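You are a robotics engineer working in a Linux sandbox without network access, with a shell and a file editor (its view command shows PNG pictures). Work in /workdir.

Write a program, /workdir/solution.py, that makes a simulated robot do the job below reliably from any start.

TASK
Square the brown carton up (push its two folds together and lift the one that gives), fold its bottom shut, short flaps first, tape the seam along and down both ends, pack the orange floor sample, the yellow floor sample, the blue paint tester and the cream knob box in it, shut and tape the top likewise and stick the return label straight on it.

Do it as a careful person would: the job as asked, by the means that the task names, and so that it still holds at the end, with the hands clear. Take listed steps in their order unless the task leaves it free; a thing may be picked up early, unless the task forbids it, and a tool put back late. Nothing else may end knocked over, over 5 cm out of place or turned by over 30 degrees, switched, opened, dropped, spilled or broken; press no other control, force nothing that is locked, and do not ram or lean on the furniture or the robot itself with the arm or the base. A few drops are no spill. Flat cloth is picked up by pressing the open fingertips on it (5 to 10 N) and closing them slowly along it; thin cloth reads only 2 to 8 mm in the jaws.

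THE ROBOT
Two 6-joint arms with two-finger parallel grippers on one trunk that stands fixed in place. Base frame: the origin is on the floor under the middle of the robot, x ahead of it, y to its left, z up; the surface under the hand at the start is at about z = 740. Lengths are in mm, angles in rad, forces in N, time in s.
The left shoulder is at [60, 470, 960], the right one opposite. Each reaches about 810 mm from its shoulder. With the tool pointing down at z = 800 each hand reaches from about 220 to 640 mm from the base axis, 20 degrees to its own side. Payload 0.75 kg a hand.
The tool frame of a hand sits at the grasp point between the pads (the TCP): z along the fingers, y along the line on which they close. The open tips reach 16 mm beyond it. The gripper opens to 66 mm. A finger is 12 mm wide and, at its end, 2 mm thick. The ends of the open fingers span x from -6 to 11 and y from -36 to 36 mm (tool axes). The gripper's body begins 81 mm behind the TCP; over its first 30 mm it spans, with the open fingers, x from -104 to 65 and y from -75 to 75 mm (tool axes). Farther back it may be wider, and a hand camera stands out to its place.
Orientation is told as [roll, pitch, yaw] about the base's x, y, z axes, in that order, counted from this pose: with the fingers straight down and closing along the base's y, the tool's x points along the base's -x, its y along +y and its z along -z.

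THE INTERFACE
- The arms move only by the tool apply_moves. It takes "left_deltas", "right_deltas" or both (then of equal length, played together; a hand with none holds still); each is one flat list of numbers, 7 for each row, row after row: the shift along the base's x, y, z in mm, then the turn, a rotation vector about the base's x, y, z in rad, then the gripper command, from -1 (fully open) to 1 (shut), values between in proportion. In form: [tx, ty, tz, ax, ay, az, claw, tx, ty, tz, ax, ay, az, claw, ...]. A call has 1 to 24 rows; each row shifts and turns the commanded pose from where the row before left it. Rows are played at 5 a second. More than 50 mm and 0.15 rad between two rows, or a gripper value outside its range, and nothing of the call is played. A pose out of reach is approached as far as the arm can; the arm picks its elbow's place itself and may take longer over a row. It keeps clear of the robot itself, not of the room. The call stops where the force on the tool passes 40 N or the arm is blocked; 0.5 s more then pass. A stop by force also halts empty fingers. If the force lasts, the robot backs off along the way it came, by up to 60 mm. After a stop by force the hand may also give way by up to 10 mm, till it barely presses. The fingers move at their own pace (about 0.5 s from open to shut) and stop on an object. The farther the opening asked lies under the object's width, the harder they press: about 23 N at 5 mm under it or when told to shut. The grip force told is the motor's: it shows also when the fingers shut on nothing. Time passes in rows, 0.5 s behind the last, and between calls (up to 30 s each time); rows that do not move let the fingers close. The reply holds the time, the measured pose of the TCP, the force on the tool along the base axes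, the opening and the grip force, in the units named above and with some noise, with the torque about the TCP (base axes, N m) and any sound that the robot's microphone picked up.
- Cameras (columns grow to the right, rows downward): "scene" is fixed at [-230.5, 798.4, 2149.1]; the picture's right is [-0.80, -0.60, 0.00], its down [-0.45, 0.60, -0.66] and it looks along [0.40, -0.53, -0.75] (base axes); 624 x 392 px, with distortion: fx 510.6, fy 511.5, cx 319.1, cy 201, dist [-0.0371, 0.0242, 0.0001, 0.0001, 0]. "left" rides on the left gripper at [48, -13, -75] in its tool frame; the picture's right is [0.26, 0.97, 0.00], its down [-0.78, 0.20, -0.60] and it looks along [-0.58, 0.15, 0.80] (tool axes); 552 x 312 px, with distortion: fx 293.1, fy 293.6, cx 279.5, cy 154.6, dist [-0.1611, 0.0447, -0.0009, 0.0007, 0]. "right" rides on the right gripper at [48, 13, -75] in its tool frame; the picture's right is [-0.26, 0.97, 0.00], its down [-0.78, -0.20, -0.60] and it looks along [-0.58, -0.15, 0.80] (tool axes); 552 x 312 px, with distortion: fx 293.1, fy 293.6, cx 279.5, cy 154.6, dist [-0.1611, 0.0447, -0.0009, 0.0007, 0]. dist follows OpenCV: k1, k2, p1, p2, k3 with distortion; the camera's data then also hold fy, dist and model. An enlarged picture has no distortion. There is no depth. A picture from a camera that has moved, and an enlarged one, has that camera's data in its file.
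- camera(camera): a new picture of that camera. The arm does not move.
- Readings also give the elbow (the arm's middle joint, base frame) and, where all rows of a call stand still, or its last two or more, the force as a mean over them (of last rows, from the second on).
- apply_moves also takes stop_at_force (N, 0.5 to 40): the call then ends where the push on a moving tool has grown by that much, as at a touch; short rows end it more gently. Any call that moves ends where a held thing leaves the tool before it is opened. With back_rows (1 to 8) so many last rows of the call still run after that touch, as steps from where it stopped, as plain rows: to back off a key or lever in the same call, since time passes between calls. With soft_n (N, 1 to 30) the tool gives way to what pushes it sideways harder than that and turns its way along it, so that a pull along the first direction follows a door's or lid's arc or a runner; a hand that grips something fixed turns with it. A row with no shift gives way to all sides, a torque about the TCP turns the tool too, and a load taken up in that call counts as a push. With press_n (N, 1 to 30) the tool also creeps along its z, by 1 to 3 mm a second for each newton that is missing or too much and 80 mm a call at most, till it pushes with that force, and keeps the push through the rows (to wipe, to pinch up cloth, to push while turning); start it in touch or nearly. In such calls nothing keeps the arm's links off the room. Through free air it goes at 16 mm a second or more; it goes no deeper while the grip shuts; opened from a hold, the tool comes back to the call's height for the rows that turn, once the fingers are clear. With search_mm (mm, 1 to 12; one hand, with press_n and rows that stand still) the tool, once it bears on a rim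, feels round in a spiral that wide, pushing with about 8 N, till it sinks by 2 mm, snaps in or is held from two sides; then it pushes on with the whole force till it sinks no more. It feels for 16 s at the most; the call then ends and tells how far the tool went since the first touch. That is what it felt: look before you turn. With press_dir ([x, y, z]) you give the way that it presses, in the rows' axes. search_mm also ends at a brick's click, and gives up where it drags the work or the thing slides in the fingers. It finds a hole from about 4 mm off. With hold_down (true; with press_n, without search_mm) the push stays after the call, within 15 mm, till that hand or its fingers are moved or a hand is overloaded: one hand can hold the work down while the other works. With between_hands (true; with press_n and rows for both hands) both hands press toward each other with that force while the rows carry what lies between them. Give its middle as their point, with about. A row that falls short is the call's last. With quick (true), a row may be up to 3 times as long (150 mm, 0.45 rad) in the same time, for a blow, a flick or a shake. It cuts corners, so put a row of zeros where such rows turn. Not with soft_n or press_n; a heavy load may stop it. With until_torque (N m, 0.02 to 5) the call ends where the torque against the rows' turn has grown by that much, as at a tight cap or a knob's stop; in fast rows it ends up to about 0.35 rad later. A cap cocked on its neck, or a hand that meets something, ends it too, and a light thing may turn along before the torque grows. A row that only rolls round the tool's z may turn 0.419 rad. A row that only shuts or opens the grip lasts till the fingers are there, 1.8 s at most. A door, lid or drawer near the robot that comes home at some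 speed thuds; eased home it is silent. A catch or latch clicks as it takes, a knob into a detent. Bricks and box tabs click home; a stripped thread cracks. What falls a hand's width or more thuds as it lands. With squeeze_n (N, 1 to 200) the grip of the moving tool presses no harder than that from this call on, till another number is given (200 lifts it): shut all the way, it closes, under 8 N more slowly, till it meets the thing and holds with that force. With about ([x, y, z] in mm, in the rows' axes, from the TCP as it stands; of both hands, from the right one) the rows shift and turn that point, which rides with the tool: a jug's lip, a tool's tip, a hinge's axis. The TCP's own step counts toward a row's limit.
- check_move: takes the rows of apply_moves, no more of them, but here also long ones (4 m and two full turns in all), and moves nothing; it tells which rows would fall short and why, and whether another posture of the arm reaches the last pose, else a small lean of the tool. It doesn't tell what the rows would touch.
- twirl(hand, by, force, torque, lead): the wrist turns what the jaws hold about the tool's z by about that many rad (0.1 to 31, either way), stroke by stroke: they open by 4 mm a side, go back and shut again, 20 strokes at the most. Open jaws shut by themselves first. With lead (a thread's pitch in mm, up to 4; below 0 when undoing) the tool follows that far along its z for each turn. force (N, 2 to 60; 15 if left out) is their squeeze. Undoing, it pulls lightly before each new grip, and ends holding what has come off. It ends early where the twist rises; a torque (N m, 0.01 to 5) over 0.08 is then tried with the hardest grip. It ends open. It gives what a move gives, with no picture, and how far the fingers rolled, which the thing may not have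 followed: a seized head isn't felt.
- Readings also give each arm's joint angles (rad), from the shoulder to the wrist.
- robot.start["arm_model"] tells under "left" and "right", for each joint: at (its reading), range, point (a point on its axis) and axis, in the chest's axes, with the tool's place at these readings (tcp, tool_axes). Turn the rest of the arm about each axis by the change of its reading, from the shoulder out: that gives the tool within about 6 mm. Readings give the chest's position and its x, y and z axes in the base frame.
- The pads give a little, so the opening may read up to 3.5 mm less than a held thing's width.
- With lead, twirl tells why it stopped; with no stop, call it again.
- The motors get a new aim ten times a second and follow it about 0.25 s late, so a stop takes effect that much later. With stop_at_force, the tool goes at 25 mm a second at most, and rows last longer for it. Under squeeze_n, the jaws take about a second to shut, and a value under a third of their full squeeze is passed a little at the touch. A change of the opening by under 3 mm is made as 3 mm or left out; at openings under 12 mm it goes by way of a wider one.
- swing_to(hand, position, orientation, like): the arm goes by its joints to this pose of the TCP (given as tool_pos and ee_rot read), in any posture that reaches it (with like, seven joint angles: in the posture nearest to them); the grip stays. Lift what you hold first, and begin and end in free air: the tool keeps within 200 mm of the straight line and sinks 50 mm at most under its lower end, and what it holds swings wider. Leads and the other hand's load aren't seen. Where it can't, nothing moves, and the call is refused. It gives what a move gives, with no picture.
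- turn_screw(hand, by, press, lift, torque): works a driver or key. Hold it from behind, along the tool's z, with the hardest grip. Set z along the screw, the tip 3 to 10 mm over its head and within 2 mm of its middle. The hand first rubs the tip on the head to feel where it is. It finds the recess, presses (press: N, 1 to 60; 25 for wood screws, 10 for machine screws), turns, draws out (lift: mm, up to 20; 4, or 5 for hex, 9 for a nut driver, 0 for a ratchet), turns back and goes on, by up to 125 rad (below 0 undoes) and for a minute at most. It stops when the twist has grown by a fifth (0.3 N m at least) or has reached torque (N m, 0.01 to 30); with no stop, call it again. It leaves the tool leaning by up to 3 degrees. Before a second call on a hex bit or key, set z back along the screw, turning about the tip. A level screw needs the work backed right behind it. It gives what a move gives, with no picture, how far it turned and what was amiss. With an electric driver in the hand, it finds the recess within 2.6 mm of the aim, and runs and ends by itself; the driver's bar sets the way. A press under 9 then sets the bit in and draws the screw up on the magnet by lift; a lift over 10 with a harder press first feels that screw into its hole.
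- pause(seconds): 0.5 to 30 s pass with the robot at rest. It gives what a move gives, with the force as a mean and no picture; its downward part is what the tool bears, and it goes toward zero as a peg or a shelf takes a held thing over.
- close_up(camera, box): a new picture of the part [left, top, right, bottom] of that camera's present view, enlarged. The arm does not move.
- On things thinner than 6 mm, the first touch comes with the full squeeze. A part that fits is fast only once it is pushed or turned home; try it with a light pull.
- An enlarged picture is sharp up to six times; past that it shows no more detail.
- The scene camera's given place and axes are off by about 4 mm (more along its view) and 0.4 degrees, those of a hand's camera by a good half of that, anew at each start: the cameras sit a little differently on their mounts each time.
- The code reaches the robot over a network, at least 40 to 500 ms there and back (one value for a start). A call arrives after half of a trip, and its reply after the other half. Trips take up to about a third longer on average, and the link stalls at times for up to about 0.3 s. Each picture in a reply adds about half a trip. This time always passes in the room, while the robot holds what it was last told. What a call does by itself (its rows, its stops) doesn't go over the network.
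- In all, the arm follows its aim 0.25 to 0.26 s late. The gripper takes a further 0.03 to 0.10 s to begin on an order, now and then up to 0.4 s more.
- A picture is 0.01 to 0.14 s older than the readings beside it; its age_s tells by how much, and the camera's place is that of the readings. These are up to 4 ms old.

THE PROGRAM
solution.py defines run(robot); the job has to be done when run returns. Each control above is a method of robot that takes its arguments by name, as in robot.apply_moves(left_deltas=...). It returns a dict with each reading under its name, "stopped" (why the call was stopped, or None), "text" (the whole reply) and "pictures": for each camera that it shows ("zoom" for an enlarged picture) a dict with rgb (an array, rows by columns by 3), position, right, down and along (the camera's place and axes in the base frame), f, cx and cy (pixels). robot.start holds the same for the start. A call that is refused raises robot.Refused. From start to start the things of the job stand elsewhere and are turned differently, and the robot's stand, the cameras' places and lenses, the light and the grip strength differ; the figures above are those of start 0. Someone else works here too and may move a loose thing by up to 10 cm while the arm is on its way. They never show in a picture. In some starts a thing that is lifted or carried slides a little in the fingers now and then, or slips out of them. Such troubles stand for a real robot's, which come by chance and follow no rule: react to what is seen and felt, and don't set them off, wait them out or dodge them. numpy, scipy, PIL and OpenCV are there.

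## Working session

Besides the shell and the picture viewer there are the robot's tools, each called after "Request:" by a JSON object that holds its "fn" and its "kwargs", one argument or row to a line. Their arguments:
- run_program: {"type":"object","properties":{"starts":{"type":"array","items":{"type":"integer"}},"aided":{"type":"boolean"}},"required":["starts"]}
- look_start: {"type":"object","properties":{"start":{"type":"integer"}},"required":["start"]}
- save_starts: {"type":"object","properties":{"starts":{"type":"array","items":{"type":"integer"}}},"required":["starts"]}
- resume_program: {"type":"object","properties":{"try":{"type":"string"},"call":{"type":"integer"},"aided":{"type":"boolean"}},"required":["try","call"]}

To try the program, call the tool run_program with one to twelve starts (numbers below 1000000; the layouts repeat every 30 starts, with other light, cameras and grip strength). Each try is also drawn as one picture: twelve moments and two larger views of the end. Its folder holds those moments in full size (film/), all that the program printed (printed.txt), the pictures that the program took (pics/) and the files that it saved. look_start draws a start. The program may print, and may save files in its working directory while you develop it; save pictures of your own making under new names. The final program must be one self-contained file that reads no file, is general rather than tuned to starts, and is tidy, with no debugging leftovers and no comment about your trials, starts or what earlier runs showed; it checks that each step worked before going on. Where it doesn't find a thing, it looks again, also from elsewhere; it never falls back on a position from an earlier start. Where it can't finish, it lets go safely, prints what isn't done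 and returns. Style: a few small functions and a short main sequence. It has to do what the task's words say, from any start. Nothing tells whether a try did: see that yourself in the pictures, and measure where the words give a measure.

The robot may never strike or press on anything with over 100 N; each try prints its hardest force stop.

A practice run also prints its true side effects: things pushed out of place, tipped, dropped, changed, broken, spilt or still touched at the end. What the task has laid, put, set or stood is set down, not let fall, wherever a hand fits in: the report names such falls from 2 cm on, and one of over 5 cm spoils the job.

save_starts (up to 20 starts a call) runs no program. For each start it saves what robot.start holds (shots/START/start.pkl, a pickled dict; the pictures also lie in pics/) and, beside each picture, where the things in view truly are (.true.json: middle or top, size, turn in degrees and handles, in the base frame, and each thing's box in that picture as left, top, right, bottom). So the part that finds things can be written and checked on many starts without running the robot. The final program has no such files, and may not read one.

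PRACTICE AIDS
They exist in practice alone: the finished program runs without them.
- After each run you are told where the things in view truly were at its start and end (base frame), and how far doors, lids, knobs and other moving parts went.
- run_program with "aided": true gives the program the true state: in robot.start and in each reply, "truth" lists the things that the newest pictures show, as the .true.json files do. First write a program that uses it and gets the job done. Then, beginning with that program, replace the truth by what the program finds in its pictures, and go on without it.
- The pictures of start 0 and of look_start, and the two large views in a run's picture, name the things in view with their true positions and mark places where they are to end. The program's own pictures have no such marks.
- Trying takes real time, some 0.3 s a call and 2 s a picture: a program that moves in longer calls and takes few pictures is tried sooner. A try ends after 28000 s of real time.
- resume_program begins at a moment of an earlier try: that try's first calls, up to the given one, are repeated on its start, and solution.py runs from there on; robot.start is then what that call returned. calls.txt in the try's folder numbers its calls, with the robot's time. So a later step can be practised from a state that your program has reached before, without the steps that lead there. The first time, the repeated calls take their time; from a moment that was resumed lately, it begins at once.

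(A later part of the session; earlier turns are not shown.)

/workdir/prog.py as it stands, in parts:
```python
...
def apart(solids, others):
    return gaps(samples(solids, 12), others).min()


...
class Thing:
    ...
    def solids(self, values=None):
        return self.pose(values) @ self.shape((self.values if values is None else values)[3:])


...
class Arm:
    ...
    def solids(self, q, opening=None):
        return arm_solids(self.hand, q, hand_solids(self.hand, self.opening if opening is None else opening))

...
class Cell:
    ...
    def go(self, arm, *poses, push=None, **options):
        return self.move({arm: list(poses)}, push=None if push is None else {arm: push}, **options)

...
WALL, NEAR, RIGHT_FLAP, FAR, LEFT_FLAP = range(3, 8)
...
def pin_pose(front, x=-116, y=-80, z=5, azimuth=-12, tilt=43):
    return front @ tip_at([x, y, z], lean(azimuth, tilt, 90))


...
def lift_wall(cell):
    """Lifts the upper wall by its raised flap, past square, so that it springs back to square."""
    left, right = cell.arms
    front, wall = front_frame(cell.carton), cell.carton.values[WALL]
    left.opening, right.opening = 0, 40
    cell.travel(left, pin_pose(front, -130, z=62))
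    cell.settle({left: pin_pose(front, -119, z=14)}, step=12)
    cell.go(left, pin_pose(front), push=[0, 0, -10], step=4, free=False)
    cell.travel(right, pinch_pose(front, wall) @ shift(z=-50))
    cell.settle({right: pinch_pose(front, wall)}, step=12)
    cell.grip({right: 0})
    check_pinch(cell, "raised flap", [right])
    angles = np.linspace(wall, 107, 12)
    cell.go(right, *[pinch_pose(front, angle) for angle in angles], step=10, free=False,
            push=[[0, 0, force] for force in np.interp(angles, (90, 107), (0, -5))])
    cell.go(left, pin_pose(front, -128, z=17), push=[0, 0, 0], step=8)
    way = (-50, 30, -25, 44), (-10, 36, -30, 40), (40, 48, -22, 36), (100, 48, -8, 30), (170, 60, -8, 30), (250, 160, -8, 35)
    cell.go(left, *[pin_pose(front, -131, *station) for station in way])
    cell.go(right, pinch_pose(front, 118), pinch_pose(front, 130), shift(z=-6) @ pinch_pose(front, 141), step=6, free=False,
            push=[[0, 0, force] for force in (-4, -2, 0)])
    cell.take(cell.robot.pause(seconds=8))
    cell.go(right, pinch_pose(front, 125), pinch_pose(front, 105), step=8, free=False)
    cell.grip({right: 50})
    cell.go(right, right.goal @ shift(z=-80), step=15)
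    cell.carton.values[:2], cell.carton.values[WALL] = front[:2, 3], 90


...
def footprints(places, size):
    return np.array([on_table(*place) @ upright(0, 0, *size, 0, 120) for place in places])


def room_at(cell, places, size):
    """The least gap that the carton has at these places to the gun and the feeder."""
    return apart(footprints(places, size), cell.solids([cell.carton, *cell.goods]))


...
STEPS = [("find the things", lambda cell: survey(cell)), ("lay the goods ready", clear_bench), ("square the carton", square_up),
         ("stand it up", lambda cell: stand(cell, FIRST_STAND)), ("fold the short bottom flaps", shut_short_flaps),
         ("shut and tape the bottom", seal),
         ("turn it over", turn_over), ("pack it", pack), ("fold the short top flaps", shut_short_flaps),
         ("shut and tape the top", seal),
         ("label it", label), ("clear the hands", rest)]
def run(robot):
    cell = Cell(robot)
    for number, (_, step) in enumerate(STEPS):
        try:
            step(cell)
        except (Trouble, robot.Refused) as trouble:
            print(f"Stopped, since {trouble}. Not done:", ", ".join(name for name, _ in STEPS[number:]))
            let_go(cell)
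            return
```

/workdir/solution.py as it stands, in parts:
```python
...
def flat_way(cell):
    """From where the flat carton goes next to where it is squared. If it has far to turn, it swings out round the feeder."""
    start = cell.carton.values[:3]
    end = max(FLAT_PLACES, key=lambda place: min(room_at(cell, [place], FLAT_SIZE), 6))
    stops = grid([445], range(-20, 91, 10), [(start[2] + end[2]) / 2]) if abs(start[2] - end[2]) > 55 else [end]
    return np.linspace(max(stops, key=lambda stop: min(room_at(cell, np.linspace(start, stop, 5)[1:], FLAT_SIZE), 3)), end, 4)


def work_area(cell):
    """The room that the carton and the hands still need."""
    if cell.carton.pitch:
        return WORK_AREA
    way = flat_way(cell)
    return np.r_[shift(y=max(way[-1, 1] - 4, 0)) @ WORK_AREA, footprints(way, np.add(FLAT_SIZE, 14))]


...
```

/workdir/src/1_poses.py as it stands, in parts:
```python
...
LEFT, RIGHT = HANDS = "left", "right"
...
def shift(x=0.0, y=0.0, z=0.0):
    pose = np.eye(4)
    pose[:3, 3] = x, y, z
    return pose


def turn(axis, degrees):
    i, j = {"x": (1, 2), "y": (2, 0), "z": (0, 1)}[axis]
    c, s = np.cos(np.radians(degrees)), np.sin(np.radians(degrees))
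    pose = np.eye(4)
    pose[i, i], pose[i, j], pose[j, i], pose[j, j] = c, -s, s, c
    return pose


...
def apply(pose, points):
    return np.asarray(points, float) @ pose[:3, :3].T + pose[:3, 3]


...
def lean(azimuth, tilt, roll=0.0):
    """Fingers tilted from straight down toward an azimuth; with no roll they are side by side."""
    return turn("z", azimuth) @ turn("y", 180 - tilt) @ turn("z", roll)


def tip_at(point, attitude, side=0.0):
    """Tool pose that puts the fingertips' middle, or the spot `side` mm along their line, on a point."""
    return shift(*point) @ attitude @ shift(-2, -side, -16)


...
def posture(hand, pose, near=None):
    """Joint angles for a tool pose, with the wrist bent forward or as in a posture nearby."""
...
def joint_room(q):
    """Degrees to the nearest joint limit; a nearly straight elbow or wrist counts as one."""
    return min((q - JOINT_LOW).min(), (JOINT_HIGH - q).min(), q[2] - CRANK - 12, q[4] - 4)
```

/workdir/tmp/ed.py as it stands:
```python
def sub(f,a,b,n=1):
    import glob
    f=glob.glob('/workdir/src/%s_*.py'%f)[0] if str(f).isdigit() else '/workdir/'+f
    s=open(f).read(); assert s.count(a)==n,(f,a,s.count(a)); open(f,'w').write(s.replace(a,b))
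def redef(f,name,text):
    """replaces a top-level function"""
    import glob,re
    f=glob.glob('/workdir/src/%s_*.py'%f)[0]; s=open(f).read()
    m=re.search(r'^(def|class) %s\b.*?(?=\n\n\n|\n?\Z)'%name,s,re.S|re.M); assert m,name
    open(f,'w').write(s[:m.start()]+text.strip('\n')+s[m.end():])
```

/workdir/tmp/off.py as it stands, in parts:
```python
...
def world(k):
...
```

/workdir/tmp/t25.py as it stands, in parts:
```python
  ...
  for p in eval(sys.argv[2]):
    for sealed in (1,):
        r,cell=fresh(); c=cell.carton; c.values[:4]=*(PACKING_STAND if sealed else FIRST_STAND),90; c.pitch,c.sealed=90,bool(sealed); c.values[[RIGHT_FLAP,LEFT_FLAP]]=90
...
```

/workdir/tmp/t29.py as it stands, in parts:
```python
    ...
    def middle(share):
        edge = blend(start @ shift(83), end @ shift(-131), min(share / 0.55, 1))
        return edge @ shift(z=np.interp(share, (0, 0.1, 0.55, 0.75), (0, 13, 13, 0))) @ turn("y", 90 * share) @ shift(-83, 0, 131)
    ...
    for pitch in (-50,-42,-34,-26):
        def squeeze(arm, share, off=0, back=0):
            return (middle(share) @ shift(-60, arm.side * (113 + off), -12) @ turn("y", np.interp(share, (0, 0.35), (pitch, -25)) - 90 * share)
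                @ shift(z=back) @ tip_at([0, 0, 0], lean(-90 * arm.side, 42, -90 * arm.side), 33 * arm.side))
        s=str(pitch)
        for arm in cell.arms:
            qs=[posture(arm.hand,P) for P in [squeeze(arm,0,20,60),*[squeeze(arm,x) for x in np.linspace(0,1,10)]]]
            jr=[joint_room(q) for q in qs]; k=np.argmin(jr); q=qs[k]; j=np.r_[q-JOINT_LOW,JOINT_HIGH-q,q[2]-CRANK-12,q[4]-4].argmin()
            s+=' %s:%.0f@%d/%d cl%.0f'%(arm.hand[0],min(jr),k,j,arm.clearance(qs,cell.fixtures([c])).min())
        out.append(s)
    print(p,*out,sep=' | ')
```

```bash
cd /workdir/tmp && cat > r5.py <<'EOF'
from ed import *
sub(6,'''    cell.go(left, pin_pose(front, -128, z=17), push=[0, 0, 0], step=8)
    way = (-50, 30, -25, 44),''','''    cell.carton.values[:2], cell.carton.values[WALL] = apply(front, [0, -46, 0])[:2], 55
    cell.go(left, pin_pose(front, -128, -80, 17, -8, 47), push=[0, 0, 0], step=8)
    way = (-50, 30, -25, 47),''')
sub(6,'''    def squeeze(arm, share, off=0, back=0):
        return (middle(share) @ shift(-60, arm.side * (113 + off), -12) @ turn("y", np.interp(share, (0, 0.35), (-50, -25)) - 90 * share)
                @ shift(z=back) @ tip_at([0, 0, 0], lean(-90 * arm.side, 42, -90 * arm.side), 33 * arm.side))

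    shares = np.linspace(0, 1, 10)
''','''    def squeeze(arm, share, off=0, back=0):
        return (middle(share) @ shift(-60, arm.side * (113 + off), -12) @ turn("y", np.interp(share, (0, 0.35), (pitch, -25)) - 90 * share)
                @ shift(z=back) @ tip_at([0, 0, 0], lean(-90 * arm.side, 42, -90 * arm.side), 33 * arm.side))

    for pitch in (-50, -42, -34, -26):
        if joint_room(posture(LEFT, squeeze(cell.left, 0, 20, 60))) > 5:
            break
    shares = np.linspace(0, 1, 10)
''')
sub(9,'''    return apart(footprints(places, size), cell.solids([cell.carton, *cell.goods]))''','''    return min(apart(footprint[None], cell.solids([cell.carton, *cell.goods])) for footprint in footprints(places, size))''')
sub(9,'''        except (Trouble, robot.Refused) as trouble:
            print(f"Stopped, since {trouble}. Not done:", ", ".join(name for name, _ in STEPS[number:]))''','''        except Exception as trouble:
            print(f"Stopped: {trouble}. Not done:", ", ".join(name for name, _ in STEPS[number:]))''')
EOF
python3 r5.py; cd ..; cat src/1_poses.py src/3_sight.py; cat build.py
```

```text
"""Erects a flat carton, tapes its bottom, packs four things in it, tapes its top and labels it.

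Lengths are in mm, angles in degrees, forces in N; a pose is a 4 x 4 matrix.
"""
import re
from contextlib import suppress
from copy import copy
from itertools import islice, product

import cv2
import numpy as np
from scipy.spatial.transform import Rotation

LEFT, RIGHT = HANDS = "left", "right"
SIDE = {LEFT: 1, RIGHT: -1}
TABLE = 740.0
OPEN = 66.0


class Trouble(Exception):
    """Something did not work."""


# ---------------------------------------------------------------- poses

def shift(x=0.0, y=0.0, z=0.0):
    pose = np.eye(4)
    pose[:3, 3] = x, y, z
    return pose


def turn(axis, degrees):
    i, j = {"x": (1, 2), "y": (2, 0), "z": (0, 1)}[axis]
    c, s = np.cos(np.radians(degrees)), np.sin(np.radians(degrees))
    pose = np.eye(4)
    pose[i, i], pose[i, j], pose[j, i], pose[j, j] = c, -s, s, c
    return pose


def sincos(degrees):
    return np.sin(np.radians(degrees)), np.cos(np.radians(degrees))


def pose_of(position, rotation):
    pose = shift(*position)
    pose[:3, :3] = rotation
    return pose


def on_table(x, y, yaw):
    return shift(x, y, TABLE) @ turn("z", yaw)


def yaw_of(pose):
    return np.degrees(np.arctan2(pose[1, 0], pose[0, 0]))


def inverse(pose):
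    return pose_of(-pose[:3, :3].T @ pose[:3, 3], pose[:3, :3].T)


def apply(pose, points):
    return np.asarray(points, float) @ pose[:3, :3].T + pose[:3, 3]


def step_between(a, b):
    """Shift and rotation vector (rad), in the base's axes, that lead from pose a to pose b."""
    return np.r_[b[:3, 3] - a[:3, 3], Rotation.from_matrix(b[:3, :3] @ a[:3, :3].T).as_rotvec()]


def stepped(pose, step):
    return pose_of(pose[:3, 3] + step[:3], Rotation.from_rotvec(step[3:]).as_matrix() @ pose[:3, :3])


def nudge(values):
    """The pose of a small shift (mm) and turn (degrees)."""
    return pose_of(values[:3], Rotation.from_rotvec(values[3:], degrees=True).as_matrix())


def lean(azimuth, tilt, roll=0.0):
    """Fingers tilted from straight down toward an azimuth; with no roll they are side by side."""
    return turn("z", azimuth) @ turn("y", 180 - tilt) @ turn("z", roll)


def tip_at(point, attitude, side=0.0):
    """Tool pose that puts the fingertips' middle, or the spot `side` mm along their line, on a point."""
    return shift(*point) @ attitude @ shift(-2, -side, -16)


# ---------------------------------------------------------------- kinematics

UPPER_ARM, FOREARM, WRIST, CRANK = 305.85, 300.0, 199.8, 11.22
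JOINT_LOW = np.array([-168, -98, 8, -168, -99, -167])
JOINT_HIGH = np.array([168, 64, 172, 168, 120, 167])
FRICTION_LAG = np.array([0.17, 0.55, 0.4, 0.2, 0.22, 0.2])
STIFFNESS = np.array([78, 250, 240, 30, 85, 20]) * 1000


def shoulder(hand):
    return np.array([60, 470 * SIDE[hand], 960.0])


def links(hand, q):
    """Poses of the upper arm, the forearm and the tool at these joint angles."""
    upper = shift(*shoulder(hand)) @ turn("z", q[0]) @ turn("y", q[1] + CRANK)
    fore = upper @ shift(z=UPPER_ARM) @ turn("y", q[2] - CRANK) @ turn("z", q[3])
    return upper, fore, fore @ shift(z=FOREARM) @ turn("y", q[4]) @ turn("z", q[5]) @ shift(z=WRIST)


def posture(hand, pose, near=None):
    """Joint angles for a tool pose, with the wrist bent forward or as in a posture nearby."""
    w = apply(pose, [0, 0, -WRIST]) - shoulder(hand)
    d = min(np.linalg.norm(w), UPPER_ARM + FOREARM - 1e-6)
    bend = 180 - np.degrees(np.arccos((UPPER_ARM**2 + FOREARM**2 - d * d) / (2 * UPPER_ARM * FOREARM)))
    rise = np.arccos((UPPER_ARM**2 + d * d - FOREARM**2) / (2 * UPPER_ARM * d))
    q0, q1 = np.degrees([np.arctan2(w[1], w[0]), np.arctan2(np.hypot(w[0], w[1]), w[2]) - rise])
    m = (turn("z", q0) @ turn("y", q1 + bend)).T @ pose
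    wrist = np.arctan2(m[1, 2], m[0, 2]), np.arccos(np.clip(m[2, 2], -1, 1)), np.arctan2(m[2, 1], -m[2, 0])
    q = np.array([q0, q1 - CRANK, bend + CRANK, *np.degrees(wrist)])
    flipped = np.r_[q[:3], q[3] % 360 - 180, -q[4], q[5] % 360 - 180]
    return q if near is None or np.abs(q - near).sum() <= np.abs(flipped - near).sum() else flipped


def deflection(hand, q, force, point):
    """Degrees by which the joints' aims must lead for a point of the tool to exert a force."""
    if not np.any(force):
        return np.zeros(6)
    spots = np.array([apply(links(hand, q + np.degrees(1e-4) * way)[2], point) for way in np.eye(7, 6)])
    return np.degrees((spots[:6] - spots[6]) @ force / 1e-4 / STIFFNESS)


def joint_room(q):
    """Degrees to the nearest joint limit; a nearly straight elbow or wrist counts as one."""
    return min((q - JOINT_LOW).min(), (JOINT_HIGH - q).min(), q[2] - CRANK - 12, q[4] - 4)


# ---------------------------------------------------------------- pictures

def grid(*axes):
    return np.stack(np.meshgrid(*axes, indexing="ij"), -1).reshape(-1, len(axes))


def span(reach, step):
    return np.arange(-(reach // step), reach // step + 1) * step


def normals_of(pixels):
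    tangent = pixels[1] - pixels[0]
    return tangent[..., ::-1] * [1, -1] / (np.linalg.norm(tangent, axis=-1, keepdims=True) + 1e-9)


def contrast(slopes, normals):
    """How clearly an edge with these normals shows in the colour slopes."""
    across = ((slopes[..., :3] * normals[..., :1] + slopes[..., 3:] * normals[..., 1:])**2).sum(-1)
    return np.maximum(np.sqrt(across) - 1.5 * np.sqrt(np.abs((slopes**2).sum(-1) - across)), 0)


class View:
    """A picture with its camera, and the parts of the robot that stand in its way."""

    def __init__(self, picture):
        axes = np.column_stack([picture["right"], picture["down"], picture["along"]])
        self.pose = self.told = pose_of(picture["position"], Rotation.from_matrix(axes).as_matrix())
        self.rgb, self.blockers = np.array(picture["rgb"]), np.zeros((0, 4, 4))
        self.focus = np.array([picture["f"], picture.get("fy", picture["f"])])
        self.centre = np.array([picture["cx"], picture["cy"]])
        self.bend = picture.get("dist", np.zeros(5))
        self.size = np.array(self.rgb.shape[1::-1])
        tone = cv2.GaussianBlur(np.log(self.rgb.astype(np.float32) + 25), (0, 0), 0.7)
        self.slopes = np.dstack([cv2.Sobel(tone, -1, 1, 0), cv2.Sobel(tone, -1, 0, 1)]) / 8

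    def project(self, points, pose=None):
        local = apply(inverse(self.pose if pose is None else pose), points)
        depth = np.maximum(local[..., 2], 1)
        x, y = np.clip(local[..., 0] / depth, -3, 3), np.clip(local[..., 1] / depth, -3, 3)
        k1, k2, p1, p2, k3 = self.bend
        r = x * x + y * y
        return self.centre + self.focus * np.stack([x * k + 2 * p1 * x * y + p2 * (r + 2 * x * x),
                                                    y * k + 2 * p2 * x * y + p1 * (r + 2 * y * y)], -1)

    def scale(self, point):
        """Pixels to the millimetre."""
        return self.focus[0] / np.linalg.norm(point - self.pose[:3, 3])

    def frames(self, pixels):
        return ((pixels > 3) & (pixels < self.size - 4)).all(-1)

    def shows(self, points, solids=()):
        seen = self.frames(self.project(points))
        for obstacles, margin in ((self.pose @ self.blockers, 2.0), (solids, -0.2)):
            if len(obstacles) and seen.any():
                seen[seen] = ~hidden(points[seen], self.pose[:3, 3], obstacles, margin)
        return seen

    def at(self, image, pixels):
        columns, rows = np.moveaxis(np.clip(np.rint(pixels), 0, self.size - 1).astype(int), -1, 0)
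        return image[rows, columns]

    def edges(self, slack):
        """For eight directions, how surely an edge runs within some pixels: from 0 to 1."""
        strength = [contrast(self.slopes, np.float32(sincos(90 - 22.5 * k))) for k in range(8)]
        wide = cv2.dilate(np.dstack(strength), np.ones((2 * int(slack) + 1,) * 2, np.uint8))
        wide = cv2.GaussianBlur(wide, (0, 0), 0.5 + slack / 3)
        return wide / (wide + 0.04)

    def support(self, edges, pixels):
        """How much better than chance rows of projected samples lie on edges."""
        normals = normals_of(pixels)
        bins = np.rint(np.arctan2(normals[..., 1], normals[..., 0]) * 8 / np.pi).astype(int) % 8
        columns, rows = np.moveaxis(np.clip(np.rint(pixels[0]), 0, self.size - 1).astype(int), -1, 0)
        return ((edges[rows, columns, bins] - 0.2) * self.frames(pixels[0])).sum(-1)

    def match(self, points, solids, reach):
        """The samples in sight, their normals, the nearest clear edge point along each, and its weight."""
        seen = self.shows(points[0], solids)
        pixels = self.project(points[:, seen])
        normals, steps = normals_of(pixels), span(reach + 1, 0.5)
        if not seen.any():
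            return seen, normals, pixels[0], np.zeros(0)
        line = pixels[0][:, None] + steps[:, None] * normals[:, None]
        lines = np.float32([line + k * normals[:, None, ::-1] * [1, -1] for k in (-1.5, 0, 1.5)])
        profile = sum(contrast(cv2.remap(self.slopes, one, None, cv2.INTER_LINEAR), normals[:, None]) for one in lines) / 3
        before, here, after = profile[:, :-2], profile[:, 1:-1], profile[:, 2:]
        clear = here / (here + 0.06) * (here >= before) * (here > after) * (here > 0.012)
        best = np.arange(len(line)), (clear * np.exp(-(steps[1:-1] / reach)**2)).argmax(1)
        peak = (after - before) / (2 * (2 * here - before - after) + 1e-6)
        offset = steps[1:-1][best[1]] + 0.5 * np.clip(peak[best], -1, 1)
        return seen, normals, pixels[0] + offset[:, None] * normals, clear[best]

    def tints(self, points):
        """Redness, yellowness and brightness at points, each against the table's; NaN where it is black."""
        image = cv2.GaussianBlur(self.rgb.astype(np.float32), (0, 0), 0.8) + 8
        pixels = self.project(grid(range(300, 760, 10), range(-600, 400, 10), [TABLE]))
        wood = self.at(image, pixels[self.frames(pixels)])
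        wood = wood[(wood[:, 0] > 1.25 * wood[:, 2]) & (wood[:, 0] > 58)]
        pixels = self.project(points)
        logs = np.log(self.at(image, pixels) / (np.median(wood, 0) if len(wood) > 30 else [172, 129, 90]))
        logs[~self.frames(pixels) | (logs.max(-1) < -1)] = np.nan
        red, green, blue = np.moveaxis(logs, -1, 0)
        return red - green, green - blue, green


COLOURS = {"white": lambda red, yellow, light: (abs(red + 0.28) < 0.14) & (yellow < -0.13) & (light > 0.15),
           "red": lambda red, yellow, light: (red > 0.45) & (yellow < 0.12),
           "blue": lambda red, yellow, light: red < -0.43,
           "yellow": lambda red, yellow, light: (yellow > 0.18) & (red < 0.03),
           "orange": lambda red, yellow, light: (red + 0.3 * np.maximum(light, 0) > 0.13) & (yellow > -0.1)}


def coloured(views, colour, points, solids=()):
    """For each point, the share of the views in which it has a colour."""
    votes, voters = 0.0, 0.3
    for view in views:
        tints = view.tints(points)
        seen = np.isfinite(tints[0])
        if len(solids):
            seen &= ~hidden(points, view.pose[:3, 3], solids, 4.0)
        votes, voters = votes + (seen & COLOURS[colour](*tints)), voters + seen
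    return votes / voters


# ---------------------------------------------------------------- fitting things to pictures

def solve(views, matches, outline, model, values, prior, spread, tolerance):
    """One robust Gauss-Newton step; the model gives the cameras' poses and the solids for its values."""
    def misfit(trial):
        poses, solids = model(trial)
        points = outline.on(solids)[0]
        return np.concatenate([((view.project(points[seen], pose) - targets) * normals).sum(1)
                               for view, pose, (seen, normals, targets, _) in zip(views, poses, matches)])

    errors, ways = misfit(values), np.diag(spread)[spread > 0]
    slopes = np.array([(misfit(values + 1e-3 * way) - errors) / 1e-3 for way in ways])
    weighted = slopes * np.concatenate([match[3] for match in matches]) / (1 + (errors / tolerance)**2)
    pull = (values - prior)[spread > 0] / spread[spread > 0]
    return values - np.linalg.solve(weighted @ slopes.T + np.eye(len(ways)), weighted @ errors + pull) @ ways


def refine(views, outline, model, values, prior, spread, reaches, others=()):
    """Draws a model onto the nearest edges; gives its values and the share of its outline that lies on one."""
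    for reach in reaches:
        poses, solids = model(values)
        for view, pose in zip(views, poses):
            view.pose = pose
        matches = [view.match(outline.on(solids), np.array([*solids, *others]), reach) for view in views]
        values = solve(views, matches, outline, model, values, prior, np.array(spread, float), reach / 3)
    weights = np.concatenate([match[3] for match in matches])
    return values, (weights > 0).sum() / (len(weights) + 5)


def sweep(views, thing, outline, reach, yaws, step, others):
    """The values, on a grid of places and yaws, at which a thing's outline fits the views best."""
    moves = grid(span(reach, step), span(reach, step), [0])
    edges = [view.edges(0.6 * step * view.scale(thing.pose()[:3, 3])) for view in views]
    best = -np.inf, thing.values
    for yaw in yaws:
        values = np.r_[thing.values[:2], thing.values[2] + yaw, thing.values[3:]]
        solids, scores = thing.solids(values), 0
        points = outline.on(solids)
        for view, edge in zip(views, edges):
            seen = points[:, None, view.shows(points[0], np.array([*solids, *others]))]
            scores += view.support(edge, view.project(seen + (moves @ thing.base[:3, :3].T)[:, None]))
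        values[:2] += moves[scores.argmax(), :2]
        best = max(best, (scores.max(), values), key=lambda entry: entry[0])
    return best[1]


def best_of(views, thing, outline, trials, others):
    """Of some values for a thing, those with which its outline fits the views best."""
    edges = [view.edges(2 * view.scale(thing.pose()[:3, 3])) for view in views]

    def score(values):
        solids = thing.solids(values)
        points = outline.on(solids)
        return sum(view.support(edge, view.project(points[:, view.shows(points[0], np.array([*solids, *others]))]))
                   for view, edge in zip(views, edges))

    return max(trials, key=score)


def locate(views, thing, reach, turning, joints=None, others=(), step=5):
    """Fits a thing, with these ranges of its joints, to the views, and tells how well it fits (0 to 1)."""
    joints = joints or {}
    size = np.linalg.norm(corners(thing.solids()) - thing.pose()[:3, 3], axis=1).max()
    pace = 1.4 * np.degrees(step / size)
    for _ in range(2 if joints else 1):
        outline = Outline(thing.solids(), size / 9, thing.rounds)
        thing.values = sweep(views, thing, outline, reach, span(turning, pace), step, others)
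        for k, (low, high) in joints.items():
            trials = [np.r_[thing.values[:k], angle, thing.values[k + 1:]] for angle in range(low, high + 1, 3)]
            thing.values = best_of(views, thing, outline, trials, others)
    thing.values = sweep(views, thing, outline, 1.5 * step, span(min(turning, pace), pace / 2), step / 3, others)
    spread = [10, 10, 10 if turning else 0] + [10 * (k in joints) for k in range(3, len(thing.values))]
    poses, outline = [view.pose for view in views], Outline(thing.solids(), size / 25, thing.rounds)
    thing.values, fit = refine(views, outline, lambda values: (poses, thing.solids(values)), thing.values,
                               thing.values, spread, (step + 1, 4, 3, 2, 1.5), others)
    return fit


def align(view, solids):
    """Turns and shifts a camera of unsure pose until it sees solids where they are."""
    outline, edges, start = Outline(solids, 8), view.edges(1), view.pose
    points = outline.on(solids)[:, ::2]
    points, moves = points[:, view.shows(points[0], solids)], grid(span(36, 2), span(36, 2))
    scores = {roll: view.support(edges, view.project(points, start @ turn("z", roll))[:, None] + moves[:, None])
              for roll in span(6, 2)}
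    roll = max(scores, key=lambda angle: scores[angle].max())
    right, down = np.degrees(moves[scores[roll].argmax()] / view.focus)
    return refine([view], outline, lambda values: ([start @ nudge(values)], solids), np.array([0, 0, 0, down, -right, roll]),
                  np.zeros(6), [12, 12, 12, 4, 4, 4], (8, 6, 5, 4, 3, 2, 1.5))[1]
"""build.py [final]: src/*.py -> prog.py, and solution.py (with the practice harness unless final)"""
import glob,sys
text=''.join(open(f).read() for f in sorted(glob.glob('/workdir/src/*.py')))
open('/workdir/prog.py','w').write(text)
if 'final' in sys.argv: open('/workdir/solution.py','w').write(text)
elif len(sys.argv)>1: open('/workdir/solution.py','w').write(text+'\n\n'+open('/workdir/harness.py').read()+'\n'+open(sys.argv[1]).read())
```

```bash
cd /workdir && python3 build.py final && python3 -m pyflakes solution.py; cd tmp && timeout 250 python3 t25.py "[(462,-20,0)]" "[]" ; sed -i 's/for sealed in (1,):/for sealed in (0,):/' t25.py; timeout 250 python3 t25.py "[]" "[(386,-82,47)]"; cat > t30.py <<'EOF'
from off import *
r,cell=world(23); cell.carton.values[:3]=462,-20,0; print(flat_way(cell), work_area(cell).shape)
EOF
timeout 60 python3 t30.py
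```

```text
(462, -20, 0) room -30
((386, -82, 47), 0) [20, 37, 53, 61, 69, 77] start{Rlabel=3}
[[462. -20.   0.]
 [462. -20.   0.]
 [462. -20.   0.]
 [462. -20.   0.]] (6, 4, 4)
python3.13: No module named pyflakes
```

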